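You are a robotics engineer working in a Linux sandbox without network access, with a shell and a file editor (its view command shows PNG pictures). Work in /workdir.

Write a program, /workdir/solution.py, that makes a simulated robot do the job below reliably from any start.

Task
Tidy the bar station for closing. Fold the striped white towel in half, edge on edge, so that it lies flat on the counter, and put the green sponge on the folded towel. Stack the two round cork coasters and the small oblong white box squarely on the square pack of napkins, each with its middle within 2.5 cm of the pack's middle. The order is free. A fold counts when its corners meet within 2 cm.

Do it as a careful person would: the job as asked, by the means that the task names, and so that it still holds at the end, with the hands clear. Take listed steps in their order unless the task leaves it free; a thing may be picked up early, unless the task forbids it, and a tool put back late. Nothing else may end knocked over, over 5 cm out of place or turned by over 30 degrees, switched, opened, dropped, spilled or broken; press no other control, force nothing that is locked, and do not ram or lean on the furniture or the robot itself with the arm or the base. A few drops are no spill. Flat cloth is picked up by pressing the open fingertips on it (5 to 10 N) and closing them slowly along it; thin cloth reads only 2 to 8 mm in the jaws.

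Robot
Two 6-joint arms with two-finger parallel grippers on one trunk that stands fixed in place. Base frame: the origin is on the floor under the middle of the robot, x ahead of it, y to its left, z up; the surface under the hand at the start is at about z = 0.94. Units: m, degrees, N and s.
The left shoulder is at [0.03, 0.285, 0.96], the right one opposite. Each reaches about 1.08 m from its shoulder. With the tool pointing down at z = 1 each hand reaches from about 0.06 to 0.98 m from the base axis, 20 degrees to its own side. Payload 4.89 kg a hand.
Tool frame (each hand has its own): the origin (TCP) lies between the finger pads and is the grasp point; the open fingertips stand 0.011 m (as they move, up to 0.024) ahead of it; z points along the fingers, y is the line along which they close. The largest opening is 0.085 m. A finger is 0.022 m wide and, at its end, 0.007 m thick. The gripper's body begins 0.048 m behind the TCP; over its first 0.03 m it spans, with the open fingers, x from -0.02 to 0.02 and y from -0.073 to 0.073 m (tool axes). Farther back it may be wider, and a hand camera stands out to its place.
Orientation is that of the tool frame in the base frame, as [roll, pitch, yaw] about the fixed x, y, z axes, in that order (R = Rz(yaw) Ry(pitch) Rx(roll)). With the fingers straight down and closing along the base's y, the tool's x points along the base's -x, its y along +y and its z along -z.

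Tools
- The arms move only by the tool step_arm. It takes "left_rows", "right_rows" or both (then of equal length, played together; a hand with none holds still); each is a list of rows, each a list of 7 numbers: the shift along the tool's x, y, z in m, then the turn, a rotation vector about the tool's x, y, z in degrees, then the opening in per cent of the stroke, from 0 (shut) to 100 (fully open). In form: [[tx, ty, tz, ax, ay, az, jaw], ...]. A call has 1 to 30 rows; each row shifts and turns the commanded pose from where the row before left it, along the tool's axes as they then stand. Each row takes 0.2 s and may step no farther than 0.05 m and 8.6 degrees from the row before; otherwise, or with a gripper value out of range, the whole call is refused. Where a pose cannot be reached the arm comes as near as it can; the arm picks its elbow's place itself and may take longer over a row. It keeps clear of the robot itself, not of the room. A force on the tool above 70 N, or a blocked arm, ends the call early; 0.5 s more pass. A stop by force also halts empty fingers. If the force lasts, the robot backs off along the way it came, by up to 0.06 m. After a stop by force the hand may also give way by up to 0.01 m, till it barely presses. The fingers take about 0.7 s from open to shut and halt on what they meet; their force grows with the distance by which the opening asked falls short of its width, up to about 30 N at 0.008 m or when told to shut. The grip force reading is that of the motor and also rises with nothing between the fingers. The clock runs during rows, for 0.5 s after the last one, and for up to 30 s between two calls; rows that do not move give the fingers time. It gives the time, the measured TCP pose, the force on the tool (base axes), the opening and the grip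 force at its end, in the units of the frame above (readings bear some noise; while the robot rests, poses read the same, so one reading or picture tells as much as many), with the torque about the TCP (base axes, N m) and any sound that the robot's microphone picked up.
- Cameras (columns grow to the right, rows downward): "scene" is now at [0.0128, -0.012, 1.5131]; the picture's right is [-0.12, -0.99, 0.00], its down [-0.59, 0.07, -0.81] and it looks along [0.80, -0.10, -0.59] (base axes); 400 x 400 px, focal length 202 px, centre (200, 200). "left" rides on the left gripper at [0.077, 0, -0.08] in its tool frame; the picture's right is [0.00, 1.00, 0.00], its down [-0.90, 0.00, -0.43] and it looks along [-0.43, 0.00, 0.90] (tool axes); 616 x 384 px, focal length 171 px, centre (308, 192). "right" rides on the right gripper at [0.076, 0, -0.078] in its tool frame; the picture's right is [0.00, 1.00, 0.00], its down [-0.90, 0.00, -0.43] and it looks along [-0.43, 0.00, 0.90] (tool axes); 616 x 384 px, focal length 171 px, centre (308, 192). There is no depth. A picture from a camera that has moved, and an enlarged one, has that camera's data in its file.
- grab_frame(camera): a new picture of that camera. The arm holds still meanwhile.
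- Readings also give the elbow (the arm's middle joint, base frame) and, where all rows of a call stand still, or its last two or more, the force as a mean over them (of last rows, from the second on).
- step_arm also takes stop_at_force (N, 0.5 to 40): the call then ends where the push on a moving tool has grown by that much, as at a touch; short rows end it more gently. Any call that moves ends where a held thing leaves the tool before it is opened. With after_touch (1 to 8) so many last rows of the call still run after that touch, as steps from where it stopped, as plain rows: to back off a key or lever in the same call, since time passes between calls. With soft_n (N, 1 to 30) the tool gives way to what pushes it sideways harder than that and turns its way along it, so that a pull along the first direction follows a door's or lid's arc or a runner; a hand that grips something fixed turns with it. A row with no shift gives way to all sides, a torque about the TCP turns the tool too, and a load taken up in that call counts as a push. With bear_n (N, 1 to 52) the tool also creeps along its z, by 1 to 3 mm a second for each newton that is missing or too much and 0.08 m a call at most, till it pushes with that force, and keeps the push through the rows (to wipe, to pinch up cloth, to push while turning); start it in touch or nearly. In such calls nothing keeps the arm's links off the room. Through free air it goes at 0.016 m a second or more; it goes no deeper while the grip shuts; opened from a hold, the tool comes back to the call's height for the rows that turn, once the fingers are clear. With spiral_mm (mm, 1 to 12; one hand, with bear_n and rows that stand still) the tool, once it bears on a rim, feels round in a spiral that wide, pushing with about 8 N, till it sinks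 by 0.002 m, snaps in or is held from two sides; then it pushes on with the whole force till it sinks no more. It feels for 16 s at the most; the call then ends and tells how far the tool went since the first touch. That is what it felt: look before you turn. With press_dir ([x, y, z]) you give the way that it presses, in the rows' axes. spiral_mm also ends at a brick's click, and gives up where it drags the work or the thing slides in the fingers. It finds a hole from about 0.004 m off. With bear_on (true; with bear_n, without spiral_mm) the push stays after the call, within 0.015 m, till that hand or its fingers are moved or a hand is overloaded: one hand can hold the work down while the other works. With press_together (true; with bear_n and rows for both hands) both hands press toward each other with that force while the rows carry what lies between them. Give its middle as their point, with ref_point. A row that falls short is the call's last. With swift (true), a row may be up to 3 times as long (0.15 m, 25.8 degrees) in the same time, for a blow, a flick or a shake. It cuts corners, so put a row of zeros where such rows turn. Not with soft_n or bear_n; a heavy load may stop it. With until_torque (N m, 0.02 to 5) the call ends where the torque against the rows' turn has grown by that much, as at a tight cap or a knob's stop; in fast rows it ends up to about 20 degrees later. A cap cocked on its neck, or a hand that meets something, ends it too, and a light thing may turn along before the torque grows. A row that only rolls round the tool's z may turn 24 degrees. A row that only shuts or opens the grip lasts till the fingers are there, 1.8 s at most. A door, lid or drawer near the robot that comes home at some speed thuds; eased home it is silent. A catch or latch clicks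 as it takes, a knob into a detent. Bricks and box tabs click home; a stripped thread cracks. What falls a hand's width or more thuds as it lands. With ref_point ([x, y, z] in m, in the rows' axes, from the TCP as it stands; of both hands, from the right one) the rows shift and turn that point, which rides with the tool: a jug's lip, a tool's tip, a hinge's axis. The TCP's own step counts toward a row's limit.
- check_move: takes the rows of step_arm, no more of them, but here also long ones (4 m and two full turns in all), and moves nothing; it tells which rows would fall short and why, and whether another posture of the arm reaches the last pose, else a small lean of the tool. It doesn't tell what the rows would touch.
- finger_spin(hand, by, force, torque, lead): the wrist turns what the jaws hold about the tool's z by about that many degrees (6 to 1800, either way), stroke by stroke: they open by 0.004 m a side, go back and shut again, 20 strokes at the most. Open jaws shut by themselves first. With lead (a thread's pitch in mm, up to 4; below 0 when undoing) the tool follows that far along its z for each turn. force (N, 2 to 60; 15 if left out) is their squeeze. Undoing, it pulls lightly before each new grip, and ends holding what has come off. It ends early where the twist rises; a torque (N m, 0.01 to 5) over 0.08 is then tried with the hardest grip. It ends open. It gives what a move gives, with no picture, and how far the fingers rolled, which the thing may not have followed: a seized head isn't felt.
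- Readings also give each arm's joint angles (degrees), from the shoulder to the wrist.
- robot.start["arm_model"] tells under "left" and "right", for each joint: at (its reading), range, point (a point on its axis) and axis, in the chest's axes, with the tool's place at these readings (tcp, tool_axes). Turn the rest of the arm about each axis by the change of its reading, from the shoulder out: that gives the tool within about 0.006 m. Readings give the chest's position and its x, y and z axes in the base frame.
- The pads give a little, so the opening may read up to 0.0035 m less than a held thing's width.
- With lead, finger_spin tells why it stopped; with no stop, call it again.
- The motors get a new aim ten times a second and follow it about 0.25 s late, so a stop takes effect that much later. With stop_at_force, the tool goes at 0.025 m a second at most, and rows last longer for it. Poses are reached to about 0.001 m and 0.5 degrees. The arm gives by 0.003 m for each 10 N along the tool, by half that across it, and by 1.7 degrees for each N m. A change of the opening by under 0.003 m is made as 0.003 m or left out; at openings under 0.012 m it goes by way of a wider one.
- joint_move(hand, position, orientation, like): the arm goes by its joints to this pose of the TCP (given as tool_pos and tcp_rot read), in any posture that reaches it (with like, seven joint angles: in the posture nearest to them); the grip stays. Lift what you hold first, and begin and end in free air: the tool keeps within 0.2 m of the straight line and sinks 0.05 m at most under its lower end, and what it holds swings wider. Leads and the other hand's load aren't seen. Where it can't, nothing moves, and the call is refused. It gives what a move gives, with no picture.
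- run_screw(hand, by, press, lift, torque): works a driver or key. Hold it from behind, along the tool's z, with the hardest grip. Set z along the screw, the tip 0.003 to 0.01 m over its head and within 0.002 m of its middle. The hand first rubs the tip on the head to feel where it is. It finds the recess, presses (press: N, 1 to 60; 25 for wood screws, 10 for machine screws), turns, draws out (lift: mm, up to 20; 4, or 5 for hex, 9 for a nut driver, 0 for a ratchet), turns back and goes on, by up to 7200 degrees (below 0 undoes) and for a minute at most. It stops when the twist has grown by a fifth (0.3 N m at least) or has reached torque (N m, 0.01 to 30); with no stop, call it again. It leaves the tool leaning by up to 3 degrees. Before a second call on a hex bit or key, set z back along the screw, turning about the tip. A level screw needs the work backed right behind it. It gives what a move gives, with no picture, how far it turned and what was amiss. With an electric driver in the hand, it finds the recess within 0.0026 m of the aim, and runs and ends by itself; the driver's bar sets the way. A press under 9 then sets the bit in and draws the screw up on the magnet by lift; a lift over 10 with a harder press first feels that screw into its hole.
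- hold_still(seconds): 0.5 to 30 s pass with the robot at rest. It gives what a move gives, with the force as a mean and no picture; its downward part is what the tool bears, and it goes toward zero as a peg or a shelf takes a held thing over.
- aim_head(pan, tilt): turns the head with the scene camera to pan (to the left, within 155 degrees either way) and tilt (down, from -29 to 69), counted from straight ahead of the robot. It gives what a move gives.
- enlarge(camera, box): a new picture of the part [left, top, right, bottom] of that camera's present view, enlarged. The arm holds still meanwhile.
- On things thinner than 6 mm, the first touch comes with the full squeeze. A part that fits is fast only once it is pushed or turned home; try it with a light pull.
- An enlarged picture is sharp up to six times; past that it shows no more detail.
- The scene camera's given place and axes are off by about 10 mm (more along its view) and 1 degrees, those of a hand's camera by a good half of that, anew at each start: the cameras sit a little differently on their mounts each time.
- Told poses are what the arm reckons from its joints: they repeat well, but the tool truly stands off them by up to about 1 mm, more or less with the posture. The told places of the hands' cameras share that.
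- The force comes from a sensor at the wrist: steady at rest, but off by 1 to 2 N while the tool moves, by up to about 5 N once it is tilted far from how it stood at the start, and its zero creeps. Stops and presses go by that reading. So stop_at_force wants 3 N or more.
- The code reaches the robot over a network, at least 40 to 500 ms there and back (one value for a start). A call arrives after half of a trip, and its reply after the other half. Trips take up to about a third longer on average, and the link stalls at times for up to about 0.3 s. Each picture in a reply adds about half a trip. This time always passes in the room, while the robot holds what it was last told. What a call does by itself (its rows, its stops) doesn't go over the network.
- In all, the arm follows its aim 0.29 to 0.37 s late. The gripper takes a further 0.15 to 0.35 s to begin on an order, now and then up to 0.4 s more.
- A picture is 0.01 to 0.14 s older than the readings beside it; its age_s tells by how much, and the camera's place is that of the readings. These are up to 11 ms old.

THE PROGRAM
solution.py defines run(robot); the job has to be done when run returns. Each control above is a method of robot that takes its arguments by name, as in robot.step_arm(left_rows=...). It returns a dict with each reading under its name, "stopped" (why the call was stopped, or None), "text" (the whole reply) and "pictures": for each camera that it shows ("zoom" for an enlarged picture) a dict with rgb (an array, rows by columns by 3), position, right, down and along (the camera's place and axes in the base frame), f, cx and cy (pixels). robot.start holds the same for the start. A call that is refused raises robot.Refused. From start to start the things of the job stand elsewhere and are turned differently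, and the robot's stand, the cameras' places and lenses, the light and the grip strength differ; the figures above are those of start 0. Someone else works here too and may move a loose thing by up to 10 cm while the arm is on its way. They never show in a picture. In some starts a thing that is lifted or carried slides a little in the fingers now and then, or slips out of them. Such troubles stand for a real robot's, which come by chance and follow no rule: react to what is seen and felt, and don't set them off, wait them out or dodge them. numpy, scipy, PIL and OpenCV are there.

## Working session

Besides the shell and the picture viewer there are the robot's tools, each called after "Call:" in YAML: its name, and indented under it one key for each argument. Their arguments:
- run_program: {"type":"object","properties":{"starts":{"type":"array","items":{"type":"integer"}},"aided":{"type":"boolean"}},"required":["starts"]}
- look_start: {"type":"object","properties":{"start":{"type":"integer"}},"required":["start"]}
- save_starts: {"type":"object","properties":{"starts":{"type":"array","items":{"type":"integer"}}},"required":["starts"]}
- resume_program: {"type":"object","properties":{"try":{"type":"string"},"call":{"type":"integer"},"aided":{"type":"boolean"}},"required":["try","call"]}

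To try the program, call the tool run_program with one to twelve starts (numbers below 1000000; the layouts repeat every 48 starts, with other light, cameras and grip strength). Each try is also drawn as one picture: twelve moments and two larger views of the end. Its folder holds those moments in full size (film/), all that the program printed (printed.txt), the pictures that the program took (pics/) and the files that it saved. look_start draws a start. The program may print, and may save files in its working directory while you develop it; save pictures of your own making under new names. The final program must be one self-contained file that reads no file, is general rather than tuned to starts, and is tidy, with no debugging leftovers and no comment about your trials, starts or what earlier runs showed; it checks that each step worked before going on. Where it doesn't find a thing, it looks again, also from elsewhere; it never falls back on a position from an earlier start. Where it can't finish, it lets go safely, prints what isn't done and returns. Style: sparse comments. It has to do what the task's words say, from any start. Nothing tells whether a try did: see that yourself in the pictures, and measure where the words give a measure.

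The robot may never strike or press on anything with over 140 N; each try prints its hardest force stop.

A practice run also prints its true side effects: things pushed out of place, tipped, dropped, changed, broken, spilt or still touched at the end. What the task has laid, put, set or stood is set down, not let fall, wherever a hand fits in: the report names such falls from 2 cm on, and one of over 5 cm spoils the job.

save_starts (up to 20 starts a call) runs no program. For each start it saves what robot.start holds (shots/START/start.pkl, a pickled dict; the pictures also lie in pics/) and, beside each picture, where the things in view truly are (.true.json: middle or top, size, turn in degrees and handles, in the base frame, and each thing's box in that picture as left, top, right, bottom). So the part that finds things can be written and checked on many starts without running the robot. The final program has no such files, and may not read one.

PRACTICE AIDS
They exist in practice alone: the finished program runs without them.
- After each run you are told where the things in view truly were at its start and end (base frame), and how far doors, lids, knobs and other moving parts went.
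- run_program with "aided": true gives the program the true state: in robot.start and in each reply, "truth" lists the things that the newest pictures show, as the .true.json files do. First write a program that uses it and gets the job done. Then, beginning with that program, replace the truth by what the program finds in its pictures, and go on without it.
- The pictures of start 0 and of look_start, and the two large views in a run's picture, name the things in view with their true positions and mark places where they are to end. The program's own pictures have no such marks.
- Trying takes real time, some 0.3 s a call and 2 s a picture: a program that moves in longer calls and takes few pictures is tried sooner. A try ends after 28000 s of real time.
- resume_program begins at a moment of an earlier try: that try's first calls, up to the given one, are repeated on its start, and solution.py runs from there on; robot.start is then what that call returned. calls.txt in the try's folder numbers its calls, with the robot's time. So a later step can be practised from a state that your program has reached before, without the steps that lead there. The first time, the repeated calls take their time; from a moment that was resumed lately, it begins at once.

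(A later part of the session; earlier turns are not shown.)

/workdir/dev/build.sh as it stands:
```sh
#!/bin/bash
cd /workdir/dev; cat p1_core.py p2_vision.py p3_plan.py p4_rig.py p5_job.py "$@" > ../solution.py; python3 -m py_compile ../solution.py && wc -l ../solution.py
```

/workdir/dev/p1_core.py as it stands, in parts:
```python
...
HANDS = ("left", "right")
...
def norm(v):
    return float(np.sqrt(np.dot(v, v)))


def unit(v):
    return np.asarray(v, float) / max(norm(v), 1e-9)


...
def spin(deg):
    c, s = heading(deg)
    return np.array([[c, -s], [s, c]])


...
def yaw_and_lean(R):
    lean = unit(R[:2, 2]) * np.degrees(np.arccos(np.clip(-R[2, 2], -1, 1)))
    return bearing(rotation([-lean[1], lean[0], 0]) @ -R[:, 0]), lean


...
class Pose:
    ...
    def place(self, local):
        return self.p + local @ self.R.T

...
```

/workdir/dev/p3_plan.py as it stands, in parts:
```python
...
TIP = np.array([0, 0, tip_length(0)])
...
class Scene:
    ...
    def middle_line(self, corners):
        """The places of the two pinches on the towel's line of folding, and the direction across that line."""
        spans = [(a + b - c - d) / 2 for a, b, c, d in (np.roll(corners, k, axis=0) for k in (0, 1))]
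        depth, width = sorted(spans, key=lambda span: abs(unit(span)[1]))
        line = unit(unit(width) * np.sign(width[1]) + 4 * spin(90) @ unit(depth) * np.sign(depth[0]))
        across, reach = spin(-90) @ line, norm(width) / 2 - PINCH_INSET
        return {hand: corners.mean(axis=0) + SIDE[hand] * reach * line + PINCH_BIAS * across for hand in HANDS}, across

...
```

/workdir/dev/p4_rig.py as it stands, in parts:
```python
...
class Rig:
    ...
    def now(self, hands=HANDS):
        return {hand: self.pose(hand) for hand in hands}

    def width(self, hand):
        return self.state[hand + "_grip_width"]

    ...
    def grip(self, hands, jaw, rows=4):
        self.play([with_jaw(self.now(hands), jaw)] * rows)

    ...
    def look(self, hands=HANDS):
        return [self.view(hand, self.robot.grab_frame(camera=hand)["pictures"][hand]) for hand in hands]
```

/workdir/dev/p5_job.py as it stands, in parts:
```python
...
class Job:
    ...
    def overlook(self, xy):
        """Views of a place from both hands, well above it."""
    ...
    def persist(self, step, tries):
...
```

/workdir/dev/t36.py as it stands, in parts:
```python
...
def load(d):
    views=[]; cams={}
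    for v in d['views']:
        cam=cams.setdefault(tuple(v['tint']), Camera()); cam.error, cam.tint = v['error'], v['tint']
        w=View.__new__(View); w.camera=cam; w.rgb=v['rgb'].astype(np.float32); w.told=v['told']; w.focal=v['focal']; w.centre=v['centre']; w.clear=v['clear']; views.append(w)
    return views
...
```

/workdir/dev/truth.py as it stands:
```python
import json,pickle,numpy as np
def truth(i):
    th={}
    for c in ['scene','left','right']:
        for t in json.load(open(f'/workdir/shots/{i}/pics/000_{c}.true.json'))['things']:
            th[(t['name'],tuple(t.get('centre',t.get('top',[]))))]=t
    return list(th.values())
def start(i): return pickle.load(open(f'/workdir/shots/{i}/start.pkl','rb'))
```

```bash
cd /workdir/dev; ls -d /workdir/runs/*/log.txt | sed 's/.*runs\///; s/_start.*//' | uniq -c | tr '\n' ' '; python3 foldstat.py $(ls -d /workdir/runs/*/log.txt | sed 's/.*runs\///; s/_start.*//' | uniq) | tail -60
```

```text
      1 011       4 012       8 021      12 026       2 027      12 028      12 030       2 032       6 033       7 044       6 045       1 070 021_start7    0 [ -4.    2.1 -19.2  20.6   0.1] [ 0.  -0.1  8.8 11.4  0.1]
026_start0    1 [  2.    3.1 -12.   12.   -0.9] [-1.   3.   0.   1.   0.1]
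026_start14   0 [-2.   2.1  3.1  5.   0.1] [-4.1 -2.1  6.1  7.8  0.1]
026_start15   0 [-2.   0.   4.1  5.7  0.1] [-2.  -2.1  5.1  7.1  0.1]
026_start16   0 [-2.   3.   1.2  8.1  0.1] [-3.1  1.9 -6.8 10.6  0.1]
026_start24   1 [  1.1   3.1 -31.9  40.5   0.1] [-5.   2.  14.6 18.6 -0.8]
026_start25   1 [  1.1   4.1   7.4  13.9   0.2] [-1.   2.   1.4 12.  -0.9]
026_start30   0 [-2.1 -0.   1.4 12.   0.1] [ -2.1  -2.  -10.6  17.    0.1]
026_start33   0 [-2.   2.1  1.2  8.1  0.1] [-0.   1.9 -2.8  8.5  0.1]
026_start41   0 [ 0.   0.   4.1  5.   0.1] [-2.  -0.1  7.1  7.6  0.1]
026_start43   0 [-2.   2.   3.1  4.2  0.1] [-4.1 -0.1  7.1  8.1  0.1]
027_start1    0 [-2.   2.  12.2 15.   0.1] [-1.  -0.1  5.2  9.4 -0.9]
027_start24   1 [ 1.1  8.3 -3.9  5.7 -0.8] [-4.   4.   1.1  3.2  0.1]
028_start10   1 [ 1.1  3.1  5.2  7.8  0.2] [ 1.   0.   5.2  7.8  0.2]
028_start17   0 [-0.1  6.  -3.   3.2  0.1] [-2.9 -0.1  8.1  8.2 -0.9]
028_start18   0 [-2.   2.  -9.9 10.8  0.1] [-2.1  1.9 -7.9  8.9  0.1]
028_start19   0 [-4.   0.   1.1  3.2  0.1] [ 1.   1.9  7.1  8.1 -0.9]
028_start20   0 [-0.   2.   7.2  9.9  0.1] [-2.  -2.  -1.8  7.3  0.1]
028_start21   0 [-2.   2.   6.2  8.5  0.1] [-0.  -0.1  4.2  7.2  0.1]
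028_start22   0 [-2.   0.   0.1  3.   0.1] [-0.  -0.1  5.1  5.8  0.1]
028_start26   0 [-0.   2.   3.1  5.8  0.1] [-0.  -0.1  6.1  7.8  0.1]
028_start27   0 [-3.9  0.1  1.1  3.2  0.1] [-2.  -0.1  6.1  7.2  0.1]
028_start28   0 [-0.   0.  -1.8  8.2  0.1] [-0.   2.  -8.8 12.   0.1]
028_start29   0 [ 0.1  3.   3.   3.2  0.1] [-3.  -1.1 10.1 10.2  0.1]
028_start44   1 [ 2.   3.1 -0.9  4.1 -0.9] [-3.  -1.   3.1  4.2  0.2]
030_start2    0 [-2.   0.   3.1  5.   0.1] [ 3.1  0.   5.1  7.1 -0.9]
030_start3    0 [-1.   0.   7.1  8.6  0.1] [ 0.  -0.1  7.1  8.6  0.1]
030_start31   0 [ -0.    2.  -10.   10.    0.1] [-2.  -0.1 -1.   1.4  0.1]
030_start32   0 [-4.   2.   8.1  8.9  0.1] [-4.  -0.1  8.1  9.4  0.1]
030_start35   0 [  0.    2.   10.2  12.8   0.1] [ 0.  -0.1  5.2  9.4  0.1]
030_start38   0 [-2.   0.   1.1  4.1  0.1] [-0.   0.   4.1  6.4  0.1]
030_start4    0 [ 0.   2.1 -3.9  4.5  0.1] [-2.  -0.1  3.1  3.6  0.1]
030_start5    0 [-0.   2.  -5.1  7.1  0.1] [-2.   0.  10.9 11.7  0.1]
030_start6    0 [-4.   2.   1.1  3.2  0.1] [-4.1 -0.1  7.1  7.6  0.1]
032_start48   1 [ 2.   2.1 -1.9  2.8  0.1] [ 1.   2.   6.   6.1 -0.9]
032_start82   1 [ 2.   1.1 -9.   9.1 -0.8] [-1.   0.   6.   6.1 -0.8]
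033_start48   1 [  2.    2.  -13.1  13.2   0.1] [ 2.   2.   3.9  4.5  0.1]
033_start65   0 [-0.   2.   0.1  3.   0.1] [-4.  -0.1  6.1  7.2  0.1]
033_start67   0 [-2.   2.  -2.9  3.6  0.1] [-0.  -0.1  6.1  6.3  0.1]
033_start73   1 [  3.    3.1 -11.1  11.4   0.1] [ 1.1  1.   5.9  6.7  0.1]
033_start82   1 [  2.    1.1 -14.1  14.6  -0.8] [-2.   2.   5.8  7.2  0.2]
033_start92   1 [-0.   0.1 -2.6 10.4  0.3] [ 0.1  0.  -7.6 12.8  0.2]
044_start192  1 [-0.1  2.1 -1.8  5.4  0.1] [-1.   3.   1.2  6.1  0.1]
044_start203  0 [  0.    0.   11.2  13.    0.1] [-0.  -2.1  6.2 10.   0.1]
044_start223  0 [-4.   0.   3.1  4.2  0.1] [-4.1 -0.1  7.1  8.1  0.1]
044_start224  0 [-2.   2.   9.2 11.4  0.1] [ 0.  -0.1  6.2 10.   0.1]
044_start228  0 [-2.  -0.   6.   6.1  0.1] [-4.  -2.1 11.1 11.2  0.1]
044_start231  1 [ -0.1   3.1 -10.   10.   -0.9] [-3.   2.9  5.   5.1  0.1]
045_start19   0 [-2.   0.   4.1  5.   0.1] [ 1.   1.9 10.1 10.4 -0.9]
045_start20   0 [-0.   2.   0.1  4.   0.1] [-2.  -2.   6.1  7.2  0.1]
045_start224  0 [-2.   2.   3.1  5.   0.1] [ 0.  -0.1  7.1  7.6  0.1]
045_start233  0 [-2.   0.   1.1  3.2  0.1] [-0.1 -2.   7.1  8.1  0.1]
045_start31   0 [-0.   2.  11.2 13.6  0.1] [-2.  -0.1  5.2  9.4  0.1]
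045_start43   0 [-2.   2.   7.2  9.2  0.1] [-2.1 -0.1  6.2  8.5  0.1]
drag 0 44 mean [-1.6  1.5  1.2  7.9  0.1 -1.5 -0.2  4.9  8.7  0. ] sd [ 1.3  1.3  7.3  4.8  0.   1.7  1.2  5.1  2.5  0.3]
  resid after vision error 1.1 7.4
  resid after vision error 3.2 5.2
drag 1 17 mean [ 1.5  2.7 -4.5 11.6 -0.3 -1.   1.7  3.4  7.5 -0.1] sd [  1.    1.7  11.    8.8   0.5   2.1   1.4   4.5   4.3   0.4]
  resid after vision error -0.2 11.4
  resid after vision error 4.0 4.2
```

```bash
cd /workdir/dev; cat > ana12.py <<'EOF'
import pickle,glob,sys,numpy as np,collections
np.set_printoptions(precision=1,suppress=True,linewidth=250,sign=' ')
R=[]
for f in sorted(glob.glob('/workdir/runs/036_*/samples.pkl')):
    for s in pickle.load(open(f,'rb')):
        if s['K0'][:,2].min()<0.9395: continue
        ac=s['across']; line=np.array([-ac[1],ac[0]]); K0=s['K0'][:,:2]; c=K0.mean(0)
        for h,sg in (('left',1),('right',-1)):
            n,fa=sorted([k for k in range(4) if (K0[k]-c)@line*sg>0],key=lambda k:K0[k]@ac)
            d=lambda K,p:(-(K[n,:2]-p[:2])@ac*1e3,(K[fa,:2]-p[:2])@ac*1e3)
            a=d(s['K1'],s['down'][h]); e=d(s['K3'],s['up'][h]); i=int(sg<0)
            R.append([sg,s['v'][0],s['k'],a[1]-a[0],e[1]-e[0],s['w3'][i]*1e3,sum(a),n,fa])
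R=np.array(R)
for sg in (1,-1):
  for first in (1,0):
    r=R[(R[:,0]==sg)&(R[:,1]>=37)&(R[:,1]<=52)&((R[:,2]==0)==first)]; r=r[np.argsort(r[:,3])]
    print('hand',sg,'first',first,len(r)); print(' offs',r[:,3].round().astype(int)); print(' diff',r[:,4].round().astype(int)); print(' jaw ',r[:,1].astype(int)); print(' len ',r[:,6].round().astype(int)-280)
EOF
python3 ana12.py; python3 ana11.py 038
```

```text
hand 1 first 1 6
 offs [-15 -11 -11  -7  -5   1]
 diff [-11  -9 -12  -2  -2  -4]
 jaw  [ 37  37  52  44  44  44]
 len  [ 4  4  4  4  4  4]
hand 1 first 0 22
 offs [-17 -15 -14 -14 -13 -13 -12 -11  -9  -9  -7  -7  -6  -6  -5  -5  -3  -1   0   1   2   2]
 diff [-12 -19  -1  -3 -14 -19  -8 -10  -9  -3  -2  -3  -2 -11 -10   2  -2   4  -4  -4  10  14]
 jaw  [ 37  37  37  37  44  44  37  44  44  44  44  37  44  52  52  52  37  37  44  44  37  44]
 len  [  1  -6   1   3 -13   0   2  -3 -24   0  -5  -1   0  -1  -3 -55   2  -1  -2   1 -15  -8]
hand -1 first 1 6
 offs [-4  2  8  8 12 13]
 diff [-4  3  4  3 13 13]
 jaw  [ 37  44  52  37  44  44]
 len  [ 4  4  4  4  4  4]
hand -1 first 0 22
 offs [-6 -2 -2 -2 -1 -1  1  2  2  3  3  3  5  6  6  7  7  8 11 12 13 13]
 diff [ -6   5  -2  -5   7 -13   5   2   3   5   4   3   4   3  11   6   4   4   4   8   5   6]
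 jaw  [ 44  37  37  44  52  37  44  52  44  37  44  37  44  37  44  37  52  44  37  44  37  44]
 len  [ -5 -10 -13 -20   0   0  -1 -13 -12  -8  -6   0  -9   2 -11  -8   0   0  -6  -1  -8   0]
038_start0
  0 sides [284. 284.] top 0.943 lean [0, 0] meas [ -8.   2.  90. -79.] true [-13.   1.   4.   2.] final 
  1 sides [263. 283.] top 0.958 lean [0, 0] meas [ -6.  -3.  86. -88.] true [-12.  -3.  -6.  -2.] final 
  2 sides [281. 281.] top 0.948 lean [0, 0] meas [nan nan nan nan] true [-13.   2.   3.   2.] final 
  3 sides [266. 282.] top 0.956 lean [0, 0] meas [nan nan nan nan] true [-5. -4. -6. -5.] final [-2. -5.  1. -4.]
38_start10
  0 sides [284. 284.] top 0.943 lean [10, 5] meas [-4. -1.  2. -1.] true [-8. -1.  2. -1.] final 
  1 sides [263. 283.] top 0.954 lean [10, 10] meas [-2. -8.  0. -6.] true [-4. -7.  2. -6.] final 
  2 sides [274. 281.] top 0.951 lean [15, 5] meas [-9. -2.  1. -2.] true [-12.  -2.   2.  -2.] final 
  3 sides [274. 280.] top 0.952 lean [15, 5] meas [-9. -2.  2. -2.] true [-14.  -1.   2.  -1.] final [-0. -5.  7. -4.]
8_start106
  0 sides [284. 284.] top 0.943 lean [10, 5] meas [-15.   1.  53. -65.] true [-19.   3.   3.   4.] final 
  1 sides [269. 283.] top 0.952 lean [10, 5] meas [ -3.  -6.  57. -65.] true [-8. -5.  1. -4.] final 
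  2 sides [274. 282.] top 0.948 lean [10, 5] meas [-11.  -1.  66. -63.] true [-17.  -1.   0.  -0.] final 
  3 sides [273. 281.] top 0.95 lean [5, 0] meas [-15.   3.  75. -55.] true [-20.   4.   4.   4.] final 
38_start23
  0 sides [284. 284.] top 0.943 lean [0, 0] meas [-3. -2.  5.  2.] true [-4. -1.  7. -1.] final 
  1 sides [276. 280.] top 0.947 lean [0, 0] meas [ 0. -1.  5.  6.] true [-3. -0.  6. -2.] final 
  2 sides [268. 280.] top 0.949 lean [0, 0] meas [ 3. -5. -0.  3.] true [-7. -4.  2.  0.] final 
  3 sides [263. 266.] top 0.951 lean [0, 0] meas [ 19. -21.  -5.  -2.] true [-3. -6. -2.  0.] final [ 5. -8. -2. -7.]
38_start25
  0 sides [284. 284.] top 0.943 lean [0, 0] meas [-10.  -2.  -8.  -6.] true [-15.  -3.  -7.  -2.] final 
  1 sides [263. 282.] top 0.954 lean [0, 0] meas [ 1. -1.  1. -2.] true [-4. -1.  1. -2.] final 
  2 sides [276. 282.] top 0.948 lean [0, 0] meas [-3.  1.  3. -3.] true [-8. -2.  3. -1.] final 
  3 sides [263. 283.] top 0.954 lean [0, 0] meas [ 1. -4. -2. -8.] true [-4. -5. -1. -4.] final [ 5. -5.  3. -6.]
38_start49
  0 sides [283. 284.] top 0.943 lean [0, 0] meas [-4. -1.  8. -5.] true [-2. -2.  7. -2.] final 
  1 sides [259. 283.] top 0.951 lean [0, 0] meas [-15.  -1.   4.  -4.] true [-14.  -0.   5.  -1.] final 
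  2 sides [269. 273.] top 0.948 lean [0, 0] meas [ -6. -17.   5.  -2.] true [-13.  -0.   5.  -1.] final 
  3 sides [274. 275.] top 0.947 lean [0, 0] meas [-7. -8.  9. -2.] true [-12.   0.   6.  -0.] final [-7. -1.  9. -2.]
38_start51
  0 sides [284. 284.] top 0.943 lean [0, 0] meas [nan nan nan nan] true [ -1. -12. -12. -13.] final 
  1 sides [278. 280.] top 0.947 lean [0, 0] meas [-15. -11.   2.   2.] true [-15.   3.   2.   3.] final 
  2 sides [271. 280.] top 0.95 lean [0, 0] meas [nan nan nan nan] true [-11.  -3.  -7.  -4.] final 
  3 sides [278. 281.] top 0.947 lean [0, 0] meas [nan nan nan nan] true [-12.  -2.  -4.  -2.] final [-11.  -2.  -4.  -3.]
38_start53
  0 sides [284. 284.] top 0.943 lean [0, 0] meas [-8. -2.  7. -2.] true [-6.  1.  8.  0.] final 
  1 sides [261. 282.] top 0.951 lean [0, 0] meas [-20.   2.   5.   0.] true [-18.   3.   5.   3.] final 
  2 sides [260. 273.] top 0.955 lean [0, 0] meas [nan nan nan nan] true [-5. -7. -4. -7.] final 
  3 sides [271. 275.] top 0.951 lean [0, 0] meas [nan nan nan nan] true [-12.  -0.   6.   0.] final [ 1. -3.  9. -3.]
```

```bash
cd /workdir/dev; cat lib.py | head -40; cat > x20.py <<'EOF'

# ======== experiment
import pickle
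def run(robot):
    job = Job(robot); rig = job.rig; out = []
    job.persist(job.survey, 3)
    def truth():
        t = [t for t in rig.state['truth'] if t['name'] == 'bar towel']
        return (np.array(t[0]['own_corners']), t[0]['top_z']) if t else None
    def dump(): pickle.dump(out, open('samples.pkl', 'wb'))
    def pack(views): return [dict(rgb=v.rgb.astype('u1'), told=v.told, focal=v.focal, centre=v.centre, clear=v.clear, error=v.camera.error, tint=v.camera.tint) for v in views]
    pinch, lay, drag = job.pinch, job.lay, job.drag
    drags = []
    def my_drag(*a): drags.append(1); drag(*a)
    def my_pinch(hold):
        rec = dict(seen0=job.corners, true0=truth(), line=job.scene.middle_line(job.corners), drags=len(drags), hold={h: p.__dict__ for h, p in hold.items()},
                   things={k: t.__dict__ for k, t in job.things.items()}); out.append(rec)
        pinch(hold)
        rec.update(views=pack(rig.look()), true1=truth(), now={h: p.__dict__ for h, p in rig.now().items()}, w=[rig.width(h) for h in HANDS]); dump()
    def my_lay(way):
        lay(way)
        views = job.overlook(job.things['towel'].xy); rig.grip(HANDS, 100, 1)
        out[-1].update(true2=truth(), after=pack(views)); dump()
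        raise SystemExit
    job.pinch, job.lay, job.drag = my_pinch, my_lay, my_drag
    with suppress(SystemExit):
        job.persist(job.fold, 3)
EOF
./build.sh x20.py
```

```text
import pickle,glob,json,warnings,time
for f in ('p1_core','p2_vision','p3_plan','p4_rig','p5_job'): exec(compile(open(f'/workdir/dev/{f}.py').read(),f'/workdir/dev/{f}.py','exec'))
from truth import truth,start
np.set_printoptions(precision=4,suppress=True,linewidth=170)
TN={'coaster':'coaster','napkin pack':'pack','cocktail pick box':'box','sponge':'sponge'}
def pose_of(st,h): return Pose(np.array(st[h+'_tool_pos']),Rotation.from_euler('xyz',st[h+'_tcp_rot'],degrees=True).as_matrix())
def mkviews(s,L):
    S=start(s); arms={h:Arm(S,h) for h in HANDS}; errors={h:Camera() for h in HANDS}; V=[]
    for l in L:
        h=l['hand']; v=View(l['pic'],errors[h]); P=pose_of(l['state'],h)
        for part in gripper_parts(min(100,l['state'][h+'_grip_width']/STROKE*100)): v.hide_hull(P.place(part))
        v.hide_balls(*arms[OTHER[h]].spheres(pose_of(l['state'],OTHER[h])))
        V.append(v)
    for c in errors.values(): c.balance([v for v in V if v.camera is c])
    return V,errors
def true_things(T):
    out=[]
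    for t in T:
        if t['name'] in TN:
            k=TN[t['name']]
            if k=='sponge':
                c=np.array(t['corners'])[:,:2]; e=max(c[1]-c[0],c[2]-c[1],key=norm); yaw=bearing(e)
            else: yaw=t['yaw']+(90 if k=='box' else 0)
            out.append(Thing(k,np.array(t['centre'][:2]),yaw))
    return out
def true_towel(T): return np.array([t for t in T if t['name']=='bar towel'][0]['corners'])[:,:2]
SURV=(0,10,25,23,3,8,16,30,33,36,46,5)
def survey(s): return mkviews(s,pickle.load(open(f'/workdir/runs/010_start{s}/survey.pkl','rb')))
def calsurvey(s):
    V,cams=survey(s); T=true_things(truth(s))
    if s==23: T.append(Thing('sponge',np.array([1.03,0.385]),0))
    for c,e in zip(cams.values(),pickle.load(open(f'/workdir/dev/cal{s}.pkl','rb'))): c.error=e
    return V,T
class FakeRobot:
    def __init__(s,st): s.start=st
def runviews(run,ns=None):
    """views of a run, by call number"""
    d=glob.glob(f"/workdir/runs/{run}".rstrip("/")+("" if run.endswith("/") else "*"))[0]; P=pickle.load(open(d+'/pics.pkl','rb')); rig=Rig(FakeRobot(start(0))); out={}
    F=sorted((f for f in glob.glob(d+'/pics/*.png') if '/000_' not in f),key=lambda f:int(f.split('/')[-1].split('_')[0]))
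    for l,f in zip(P,F):
1507 ../solution.py
```

Call:
run_program:
  starts: [346,300,299,24,7,106,82,48,73,231,203,92]
  aided: true

```text
start 346: the program ran to its end; ended at 140 s after 67 calls; force stops 0; side effects: none; picture: runs/086_start346/film.png
truly, at the start (base frame, m): bar towel middle [0.956, -0.131, 0.941], its own corners [[0.81, 0.026, 0.941], [0.808, -0.275, 0.941], [1.092, -0.283, 0.941], [1.094, 0.018, 0.943]], 100% lying open; mixing counter top [0.74, 0.7, 0.94], turned -90.0 degrees; coaster middle [0.843, 0.165, 0.943], turned -18.0 degrees; napkin pack middle [0.688, -0.043, 0.96], turned 73.0 degrees; coaster middle [1.015, 0.386, 0.943], turned -85.0 degrees; cocktail pick box middle [0.422, 0.024, 0.955], turned -90.0 degrees; sponge middle [0.672, -0.265, 0.956]; rinser plate middle [0.805, 0.388, 0.963], slid to -0.0 (shut 0.0, open 0.006)
truly, at the end (base frame, m): bar towel middle [0.853, 0.016, 0.942], its own corners [[0.935, 0.163, 0.941], [0.913, -0.138, 0.942], [0.915, -0.131, 0.943], [0.919, 0.17, 0.945]], 50% lying open; coaster middle [0.66, 0.15, 0.943], turned -17.0 degrees; napkin pack middle [0.688, -0.043, 0.96], turned 73.0 degrees; coaster middle [1.015, 0.386, 0.943], turned -85.0 degrees; cocktail pick box middle [0.422, 0.024, 0.955], turned -90.0 degrees; sponge middle [0.672, -0.265, 0.956]; rinser plate middle [0.805, 0.388, 0.963], slid to -0.0 (shut 0.0, open 0.006)
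truly, parts that move: rinser plate slides from 0 (shut) to 6 (open) mm: -0 at the start, -0 to -0 on the way, -0 at the end

start 300: the program ran to its end; ended at 75 s after 38 calls; force stops 0; side effects: none; picture: runs/086_start300/film.png
truly, at the start (base frame, m): bar towel middle [0.544, 0.281, 0.941], its own corners [[0.69, 0.123, 0.941], [0.692, 0.425, 0.941], [0.408, 0.433, 0.941], [0.406, 0.132, 0.943]], 100% lying open; coaster middle [0.553, -0.047, 0.943], turned 4.0 degrees; napkin pack middle [0.825, -0.102, 0.96], turned 29.0 degrees; coaster middle [0.456, -0.201, 0.943], turned 144.0 degrees; cocktail pick box middle [0.833, 0.063, 0.955], turned 90.0 degrees; sponge middle [0.993, 0.404, 0.956]; rinser plate middle [0.695, -0.238, 0.963], slid to -0.0 (shut 0.0, open 0.006); ice block middle [0.64, -0.458, 1.01], turned 85.0 degrees; small shaker tin middle [0.775, -0.475, 1.183], turned 90.0 degrees; shaker tin middle [0.775, -0.475, 1.05], turned 90.0 degrees; cutting board middle [0.579, -0.534, 0.96], turned 92.0 degrees
truly, at the end (base frame, m): bar towel middle [0.5, 0.28, 0.943], its own corners [[0.574, 0.124, 0.943], [0.571, 0.426, 0.943], [0.56, 0.432, 0.941], [0.568, 0.131, 0.941]], 49% lying open; coaster middle [0.553, -0.047, 0.943], turned 4.0 degrees; napkin pack middle [0.825, -0.102, 0.96], turned 29.0 degrees; coaster middle [0.456, -0.201, 0.943], turned 144.0 degrees; cocktail pick box middle [0.833, 0.063, 0.955], turned 90.0 degrees; sponge middle [0.993, 0.404, 0.956]
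truly, parts that move: rinser plate slides from 0 (shut) to 6 (open) mm: -0 at the start, -0 to -0 on the way, -0 at the end

start 299: the program ran to its end; ended at 87 s after 39 calls; force stops 0; side effects: none; picture: runs/086_start299/film.png
truly, at the start (base frame, m): bar towel middle [0.594, 0.231, 0.941], its own corners [[0.74, 0.073, 0.941], [0.742, 0.375, 0.941], [0.458, 0.383, 0.941], [0.456, 0.082, 0.943]], 100% lying open; mixing counter top [0.81, -0.6, 0.94], turned 90.0 degrees; coaster middle [0.571, -0.101, 0.943], turned -53.0 degrees; napkin pack middle [0.706, -0.007, 0.96], turned -169.0 degrees; coaster middle [0.53, -0.259, 0.943], turned 136.0 degrees; cocktail pick box middle [1.053, 0.183, 0.955], turned 90.0 degrees; sponge middle [0.857, 0.233, 0.956]; rinser plate middle [0.745, -0.288, 0.963], slid to -0.0 (shut 0.0, open 0.006)
truly, at the end (base frame, m): bar towel middle [0.585, 0.274, 0.946], its own corners [[0.652, 0.136, 0.944], [0.59, 0.421, 0.921], [0.617, 0.421, 0.923], [0.651, 0.129, 0.941]], 40% lying open; coaster middle [0.571, -0.101, 0.943], turned -53.0 degrees; napkin pack middle [0.706, -0.007, 0.96], turned -169.0 degrees; coaster middle [0.53, -0.259, 0.943], turned 136.0 degrees; cocktail pick box middle [1.053, 0.183, 0.955], turned 90.0 degrees; sponge middle [0.857, 0.233, 0.956]
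truly, parts that move: rinser plate slides from 0 (shut) to 6 (open) mm: -0 at the start, -0 to -0 on the way, -0 at the end

start 24: the program ran to its end; ended at 127 s after 60 calls; force stops 0; side effects: none; picture: runs/086_start24/film.png
truly, at the start (base frame, m): bar towel middle [0.956, -0.131, 0.941], its own corners [[0.81, 0.027, 0.941], [0.808, -0.275, 0.941], [1.092, -0.283, 0.941], [1.094, 0.018, 0.943]], 100% lying open; mixing counter top [0.74, 0.7, 0.94], turned -90.0 degrees; coaster middle [1.018, 0.148, 0.943], turned -144.0 degrees; napkin pack middle [0.73, 0.235, 0.96], turned -23.0 degrees; coaster middle [1.014, 0.371, 0.943], turned 100.0 degrees; cocktail pick box middle [0.435, 0.051, 0.955], turned -90.0 degrees; sponge middle [0.689, -0.13, 0.956]; rinser plate middle [0.805, 0.388, 0.963], slid to -0.0 (shut 0.0, open 0.006); small shaker tin middle [0.725, 0.625, 1.183], turned -90.0 degrees; shaker tin middle [0.725, 0.625, 1.05], turned -90.0 degrees
truly, at the end (base frame, m): bar towel middle [0.87, -0.025, 0.951], its own corners [[0.887, 0.109, 0.941], [0.897, -0.16, 0.941], [0.9, -0.158, 0.942], [0.874, 0.128, 0.961]], 30% lying open; coaster middle [1.018, 0.148, 0.943], turned -144.0 degrees; napkin pack middle [0.73, 0.235, 0.96], turned -23.0 degrees; coaster middle [1.014, 0.371, 0.943], turned 100.0 degrees; cocktail pick box middle [0.435, 0.051, 0.955], turned -90.0 degrees; sponge middle [0.6, -0.06, 0.956]; rinser plate middle [0.805, 0.388, 0.963], slid to -0.0 (shut 0.0, open 0.006)
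truly, parts that move: rinser plate slides from 0 (shut) to 6 (open) mm: -0 at the start, -0 to -0 on the way, -0 at the end
Trouble: the towel is not in the fingers

start 7: the program ran to its end; ended at 89 s after 38 calls; force stops 0; side effects: none; picture: runs/086_start7/film.png
truly, at the start (base frame, m): bar towel middle [0.544, 0.181, 0.941], its own corners [[0.69, 0.023, 0.941], [0.692, 0.325, 0.941], [0.408, 0.333, 0.941], [0.406, 0.032, 0.943]], 100% lying open; coaster middle [0.451, -0.095, 0.943], turned -73.0 degrees; napkin pack middle [0.605, -0.051, 0.96], turned 14.0 degrees; coaster middle [0.493, -0.275, 0.943], turned 129.0 degrees; cocktail pick box middle [0.921, -0.164, 0.955], turned 90.0 degrees; sponge middle [1.0, 0.097, 0.956]; rinser plate middle [0.695, -0.338, 0.963], slid to -0.0 (shut 0.0, open 0.006); ice block middle [0.64, -0.558, 1.01], turned 85.0 degrees; small shaker tin middle [0.775, -0.575, 1.183], turned 90.0 degrees
truly, at the end (base frame, m): bar towel middle [0.504, 0.182, 0.942], its own corners [[0.572, 0.024, 0.943], [0.579, 0.326, 0.943], [0.573, 0.329, 0.941], [0.565, 0.029, 0.941]], 50% lying open; coaster middle [0.451, -0.095, 0.943], turned -73.0 degrees; napkin pack middle [0.605, -0.051, 0.96], turned 14.0 degrees; coaster middle [0.493, -0.275, 0.943], turned 129.0 degrees; cocktail pick box middle [0.921, -0.164, 0.955], turned 90.0 degrees; sponge middle [1.0, 0.097, 0.956]
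truly, parts that move: rinser plate slides from 0 (shut) to 6 (open) mm: -0 at the start, -0 to -0 on the way, -0 at the end

start 106: the program ran to its end; ended at 133 s after 66 calls; force stops 0; side effects: none; picture: runs/086_start106/film.png
truly, at the start (base frame, m): bar towel middle [0.956, -0.131, 0.941], its own corners [[0.81, 0.026, 0.941], [0.808, -0.275, 0.941], [1.092, -0.283, 0.941], [1.094, 0.018, 0.943]], 100% lying open; mixing counter top [0.74, 0.7, 0.94], turned -90.0 degrees; coaster middle [0.843, 0.165, 0.943], turned -18.0 degrees; napkin pack middle [0.688, -0.043, 0.96], turned 73.0 degrees; coaster middle [1.015, 0.386, 0.943], turned -85.0 degrees; cocktail pick box middle [0.422, 0.024, 0.955], turned -90.0 degrees; sponge middle [0.672, -0.265, 0.956]
truly, at the end (base frame, m): bar towel middle [0.843, 0.011, 0.943], its own corners [[0.892, 0.17, 0.941], [0.906, -0.132, 0.941], [0.917, -0.14, 0.941], [0.919, 0.161, 0.943]], 52% lying open; coaster middle [0.659, 0.148, 0.943], turned -17.0 degrees; napkin pack middle [0.688, -0.043, 0.96], turned 73.0 degrees; coaster middle [1.015, 0.386, 0.943], turned -85.0 degrees; cocktail pick box middle [0.422, 0.024, 0.955], turned -90.0 degrees; sponge middle [0.672, -0.265, 0.956]; rinser plate middle [0.805, 0.388, 0.963], slid to -0.0 (shut 0.0, open 0.006)
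truly, parts that move: rinser plate slides from 0 (shut) to 6 (open) mm: -0 at the start, -0 to -0 on the way, -0 at the end

start 82: the program ran to its end; ended at 106 s after 50 calls; force stops 0; side effects: none; picture: runs/086_start82/film.png
truly, at the start (base frame, m): bar towel middle [0.956, -0.131, 0.941], its own corners [[0.81, 0.026, 0.941], [0.808, -0.275, 0.941], [1.092, -0.283, 0.941], [1.094, 0.018, 0.943]], 100% lying open; mixing counter top [0.74, 0.7, 0.94], turned -90.0 degrees; coaster middle [1.029, 0.089, 0.943], turned 173.0 degrees; napkin pack middle [0.593, 0.239, 0.96], turned -150.0 degrees; coaster middle [0.95, 0.271, 0.943], turned -71.0 degrees; cocktail pick box middle [0.423, 0.095, 0.955], turned -90.0 degrees; sponge middle [0.58, -0.221, 0.956]; rinser plate middle [0.805, 0.388, 0.963], slid to -0.0 (shut 0.0, open 0.006); small shaker tin middle [0.725, 0.625, 1.183], turned -90.0 degrees
truly, at the end (base frame, m): bar towel middle [0.77, -0.119, 0.942], its own corners [[0.841, 0.035, 0.941], [0.835, -0.267, 0.941], [0.838, -0.27, 0.943], [0.842, 0.031, 0.945]], 53% lying open; coaster middle [1.029, 0.089, 0.943], turned 173.0 degrees; napkin pack middle [0.593, 0.239, 0.96], turned -150.0 degrees; coaster middle [0.95, 0.271, 0.943], turned -71.0 degrees; cocktail pick box middle [0.423, 0.095, 0.955], turned -90.0 degrees; sponge middle [0.58, -0.221, 0.956]; rinser plate middle [0.805, 0.388, 0.963], slid to -0.0 (shut 0.0, open 0.006)
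truly, parts that move: rinser plate slides from 0 (shut) to 6 (open) mm: -0 at the start, -0 to -0 on the way, -0 at the end

start 48: the program ran to its end; ended at 101 s after 50 calls; force stops 0; side effects: none; picture: runs/086_start48/film.png
truly, at the start (base frame, m): bar towel middle [0.956, -0.131, 0.941], its own corners [[0.81, 0.027, 0.941], [0.808, -0.275, 0.941], [1.092, -0.283, 0.941], [1.094, 0.018, 0.943]], 100% lying open; mixing counter top [0.74, 0.7, 0.94], turned -90.0 degrees; coaster middle [1.065, 0.153, 0.943], turned 76.0 degrees; napkin pack middle [0.558, 0.174, 0.96], turned -180.0 degrees; coaster middle [1.055, 0.328, 0.943], turned -45.0 degrees; cocktail pick box middle [0.57, 0.008, 0.955], turned -90.0 degrees; sponge middle [0.449, -0.214, 0.956]
truly, at the end (base frame, m): bar towel middle [0.787, -0.087, 0.942], its own corners [[0.868, 0.064, 0.941], [0.853, -0.238, 0.941], [0.848, -0.237, 0.943], [0.855, 0.064, 0.945]], 52% lying open; coaster middle [1.065, 0.153, 0.943], turned 76.0 degrees; napkin pack middle [0.558, 0.174, 0.96], turned -180.0 degrees; coaster middle [1.055, 0.328, 0.943], turned -45.0 degrees; cocktail pick box middle [0.57, 0.008, 0.955], turned -90.0 degrees; sponge middle [0.449, -0.214, 0.956]; rinser plate middle [0.805, 0.388, 0.963], slid to -0.0 (shut 0.0, open 0.006)
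truly, parts that move: rinser plate slides from 0 (shut) to 6 (open) mm: -0 at the start, -0 to -0 on the way, -0 at the end

start 73: the program ran to its end; ended at 159 s after 60 calls; force stops 0; side effects: none; picture: runs/086_start73/film.png
truly, at the start (base frame, m): bar towel middle [0.956, -0.131, 0.941], its own corners [[0.81, 0.027, 0.941], [0.808, -0.275, 0.941], [1.092, -0.283, 0.941], [1.094, 0.018, 0.943]], 100% lying open; mixing counter top [0.74, 0.7, 0.94], turned -90.0 degrees; coaster middle [1.063, 0.113, 0.943], turned 19.0 degrees; napkin pack middle [0.822, 0.092, 0.96], turned 65.0 degrees; coaster middle [0.969, 0.262, 0.943], turned 137.0 degrees; cocktail pick box middle [0.421, 0.054, 0.955], turned -90.0 degrees; sponge middle [0.693, 0.049, 0.956]; small shaker tin middle [0.725, 0.625, 1.183], turned -90.0 degrees; rinser plate middle [0.805, 0.388, 0.963], slid to -0.0 (shut 0.0, open 0.006)
truly, at the end (base frame, m): bar towel middle [0.762, -0.123, 0.942], its own corners [[0.845, 0.025, 0.941], [0.821, -0.276, 0.941], [0.826, -0.273, 0.943], [0.833, 0.029, 0.945]], 52% lying open; coaster middle [1.063, 0.113, 0.943], turned 19.0 degrees; napkin pack middle [0.822, 0.092, 0.96], turned 65.0 degrees; coaster middle [0.969, 0.262, 0.943], turned 137.0 degrees; cocktail pick box middle [0.421, 0.054, 0.955], turned -90.0 degrees; sponge middle [0.69, 0.119, 0.956]; rinser plate middle [0.805, 0.388, 0.963], slid to -0.0 (shut 0.0, open 0.006)
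truly, parts that move: rinser plate slides from 0 (shut) to 6 (open) mm: -0 at the start, -0 to -0 on the way, -0 at the end

start 231: the program ran to its end; ended at 95 s after 50 calls; force stops 0; side effects: none; picture: runs/086_start231/film.png
truly, at the start (base frame, m): bar towel middle [0.956, -0.131, 0.941], its own corners [[0.81, 0.026, 0.941], [0.808, -0.275, 0.941], [1.092, -0.283, 0.941], [1.094, 0.018, 0.943]], 100% lying open; mixing counter top [0.74, 0.7, 0.94], turned -90.0 degrees; coaster middle [0.901, 0.165, 0.943], turned 3.0 degrees; napkin pack middle [0.718, 0.151, 0.96], turned -111.0 degrees; coaster middle [1.06, 0.327, 0.943], turned 112.0 degrees; cocktail pick box middle [0.424, 0.021, 0.955], turned -90.0 degrees; sponge middle [0.56, 0.006, 0.956]; rinser plate middle [0.805, 0.388, 0.963], slid to -0.0 (shut 0.0, open 0.006); small shaker tin middle [0.725, 0.625, 1.183], turned -90.0 degrees; shaker tin middle [0.725, 0.625, 1.05], turned -90.0 degrees
truly, at the end (base frame, m): bar towel middle [0.872, -0.035, 0.948], its own corners [[0.896, 0.12, 0.95], [0.896, -0.18, 0.941], [0.897, -0.182, 0.943], [0.874, 0.116, 0.946]], 28% lying open; coaster middle [0.901, 0.165, 0.943], turned 3.0 degrees; napkin pack middle [0.718, 0.151, 0.96], turned -111.0 degrees; coaster middle [1.06, 0.327, 0.943], turned 112.0 degrees; cocktail pick box middle [0.424, 0.021, 0.955], turned -90.0 degrees; sponge middle [0.56, 0.006, 0.956]; rinser plate middle [0.805, 0.388, 0.963], slid to -0.0 (shut 0.0, open 0.006)
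truly, parts that move: rinser plate slides from 0 (shut) to 6 (open) mm: -0 at the start, -0 to -0 on the way, -0 at the end
Trouble: the towel is not in the fingers

start 203: the program ran to its end; ended at 81 s after 38 calls; force stops 0; side effects: none; picture: runs/086_start203/film.png
truly, at the start (base frame, m): bar towel middle [0.594, 0.231, 0.941], its own corners [[0.74, 0.073, 0.941], [0.742, 0.375, 0.941], [0.458, 0.383, 0.941], [0.456, 0.082, 0.943]], 100% lying open; coaster middle [0.571, -0.101, 0.943], turned -53.0 degrees; napkin pack middle [0.706, -0.007, 0.96], turned -169.0 degrees; coaster middle [0.53, -0.259, 0.943], turned 136.0 degrees; cocktail pick box middle [1.053, 0.183, 0.955], turned 90.0 degrees; sponge middle [0.857, 0.233, 0.956]; rinser plate middle [0.745, -0.288, 0.963], slid to -0.0 (shut 0.0, open 0.006)
truly, at the end (base frame, m): bar towel middle [0.556, 0.232, 0.942], its own corners [[0.623, 0.075, 0.943], [0.63, 0.377, 0.943], [0.625, 0.38, 0.941], [0.616, 0.079, 0.941]], 51% lying open; coaster middle [0.571, -0.101, 0.943], turned -53.0 degrees; napkin pack middle [0.706, -0.007, 0.96], turned -169.0 degrees; coaster middle [0.53, -0.259, 0.943], turned 136.0 degrees; cocktail pick box middle [1.053, 0.183, 0.955], turned 90.0 degrees; sponge middle [0.857, 0.233, 0.956]
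truly, parts that move: rinser plate slides from 0 (shut) to 6 (open) mm: -0 at the start, -0 to -0 on the way, -0 at the end

start 92: the program ran to its end; ended at 101 s after 50 calls; force stops 0; side effects: none; picture: runs/086_start92/film.png
truly, at the start (base frame, m): bar towel middle [0.956, -0.131, 0.941], its own corners [[0.81, 0.027, 0.941], [0.808, -0.275, 0.941], [1.092, -0.283, 0.941], [1.094, 0.018, 0.943]], 100% lying open; mixing counter top [0.74, 0.7, 0.94], turned -90.0 degrees; coaster middle [0.975, 0.198, 0.943], turned 74.0 degrees; napkin pack middle [0.597, 0.015, 0.96], turned 163.0 degrees; coaster middle [1.018, 0.36, 0.943], turned 104.0 degrees; cocktail pick box middle [0.446, 0.021, 0.955], turned -90.0 degrees; sponge middle [0.648, -0.21, 0.956]; rinser plate middle [0.805, 0.388, 0.963], slid to -0.0 (shut 0.0, open 0.006)
truly, at the end (base frame, m): bar towel middle [0.79, -0.063, 0.942], its own corners [[0.859, 0.094, 0.941], [0.859, -0.208, 0.941], [0.853, -0.216, 0.943], [0.863, 0.085, 0.944]], 53% lying open; coaster middle [0.975, 0.198, 0.943], turned 74.0 degrees; napkin pack middle [0.597, 0.015, 0.96], turned 163.0 degrees; coaster middle [1.018, 0.36, 0.943], turned 104.0 degrees; cocktail pick box middle [0.446, 0.021, 0.955], turned -90.0 degrees; sponge middle [0.648, -0.21, 0.956]; rinser plate middle [0.805, 0.388, 0.963], slid to -0.0 (shut 0.0, open 0.006)
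truly, parts that move: rinser plate slides from 0 (shut) to 6 (open) mm: -0 at the start, -0 to -0 on the way, -0 at the end
```

```bash
cd /workdir/dev; cat > ana13.py <<'EOF'
from lib import *
import sys
def sides(K, K0, tips):
    a,b=[t[:2] for t in tips]; line=unit(a-b); across=spin(-90)@line; out=[]
    c=K0[:,:2].mean(0)
    for s,t in ((1,a),(-1,b)):
        n,f=sorted([k for k in range(4) if (K0[k,:2]-c)@line*s>0],key=lambda k:K0[k,:2]@across)
        out+=[(K[n,:2]+K[f,:2]-2*t)@across,(K[f,:2]-K[n,:2])@line]
    return np.round(np.array(out)*1000).astype(int)
def final(K,K0,across):
    line=spin(90)@across; c=K0[:,:2].mean(0); o=[]
    for s in (1,-1):
        n,f=sorted([k for k in range(4) if (K0[k,:2]-c)@line*s>0],key=lambda k:K0[k,:2]@across); d=(K[f]-K[n]); o+=[d[:2]@across,d[:2]@line,norm(d)]
    return np.round(np.array(o)*1000).astype(int)
def samples(*runs):
    for run in runs:
        for d in sorted(glob.glob(f'/workdir/runs/{run}_*/samples.pkl')):
            for r in pickle.load(open(d,'rb')): yield d.split('/')[-2], r
if __name__=='__main__':
  for d,r in samples(*sys.argv[1:]):
    K0=r['true0'][0]; hold={h:Pose(**p) for h,p in r['hold'].items()}
    s=f"{d:13s} drag{r['drags']} lean {[round(norm(yaw_and_lean(p.R)[1])) for p in hold.values()]} yaw {[round(yaw_and_lean(p.R)[0]) for p in hold.values()]} aim {sides(K0,K0,[p.place(TIP) for p in hold.values()])}"
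    if 'true1' in r: s+=f" pinched {sides(r['true1'][0],K0,[Pose(**p).place(TIP) for p in r['now'].values()])} w {np.round(np.array(r['w'])*1000,1)}"
    if r.get('true2'): s+=f" final {final(r['true2'][0],K0,r['line'][1])}"
    print(s)
EOF
python3 ana13.py 086; for s in 299 24 231; do echo == $s; grep step_arm ../runs/086_start$s/calls.txt | tail -22 | tr '\n' ';' | sed 's/ s step_arm//g'; done
```

```text
086_start106  drag1 lean [10, 10] yaw [-92, 88] aim [-13   0   0  -1] pinched [-19   5   3   6] w [2.4 2.4] final [27 -8 29 11 -8 14]
086_start203  drag0 lean [0, 0] yaw [-92, 88] aim [-8  0  4 -1] pinched [-3 -1  7 -1] w [2.4 2.7] final [ 5 -3  6  7 -4  8]
086_start231  drag1 lean [0, 0] yaw [-91, 89] aim [-11  -2  -5  -3] pinched [-13  -4  -9  -3] w [7.1 7.1]
086_start24   drag1 lean [0, 0] yaw [-92, 88] aim [-13  -1  -1  -1] pinched [-18   3  -1   2] w [7.2 6.8]
086_start299  drag0 lean [0, 0] yaw [-92, 88] aim [-9  1  5  0] pinched [-21   4  -1   3] w [2.  6.8] final [-27  -1  27   1   7   8]
086_start300  drag0 lean [0, 0] yaw [-92, 88] aim [-9  0  3 -1] pinched [-1 -4  7 -3] w [2.4 2.9] final [11 -6 13  6 -7  9]
086_start346  drag1 lean [10, 5] yaw [-92, 88] aim [-10   0   0  -1] pinched [-31  10   4  10] w [1.6 2.4] final [-16   6  18   2   7   7]
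086_start48   drag1 lean [0, 0] yaw [-91, 89] aim [-11  -3  -2  -2] pinched [-15  -2  -7  -2] w [7.2 7.6] final [-13   0  14  -5   1   5]
086_start7    drag0 lean [0, 0] yaw [-92, 88] aim [-8  0  6 -1] pinched [-4 -1  7 -2] w [2.8 3.2] final [ 6 -3  7  7 -5  9]
086_start73   drag1 lean [0, 0] yaw [-92, 88] aim [-12  -1  -2   0] pinched [-14   2   4   2] w [7.6 2. ] final [-12   4  13   5   3   6]
086_start82   drag1 lean [0, 0] yaw [-92, 88] aim [-8 -2  0 -2] pinched [-7 -2  2 -2] w [3.2 2.4] final [ 1 -4  6  3 -3  5]
086_start92   drag1 lean [0, 0] yaw [-92, 88] aim [-8 -2  0 -3] pinched [-10  -5  -5  -4] w [2.1 2.1] final [ 4 -9 10 -6 -8 10]
== 299
4 6.5;7 9.9;10 13.7;13 17.9;16 41.2;19 44.4;20 46.6;21 48.8;22 50.2;23 58.6;24 60.4;27 64.0;28 65.2;29 67.2;30 70.3;31 72.5;32 74.3;33 76.5;34 79.3;35 82.7;36 85.4;39 86.9;== 24
29 65.0;30 67.1;31 69.1;32 70.4;33 73.5;34 75.1;35 77.6;38 80.5;41 83.6;42 85.6;43 87.8;44 89.1;45 102.5;46 104.2;49 107.7;50 108.8;51 110.3;52 116.5;53 119.0;54 121.8;55 123.8;58 126.5;== 231
19 41.5;20 43.5;21 45.5;22 46.8;23 49.8;24 51.5;25 54.0;28 56.5;31 59.3;32 61.3;33 63.3;34 64.6;35 72.3;36 74.0;39 77.1;40 78.2;41 79.7;42 85.7;43 87.8;44 90.5;45 92.4;48 95.0;
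```

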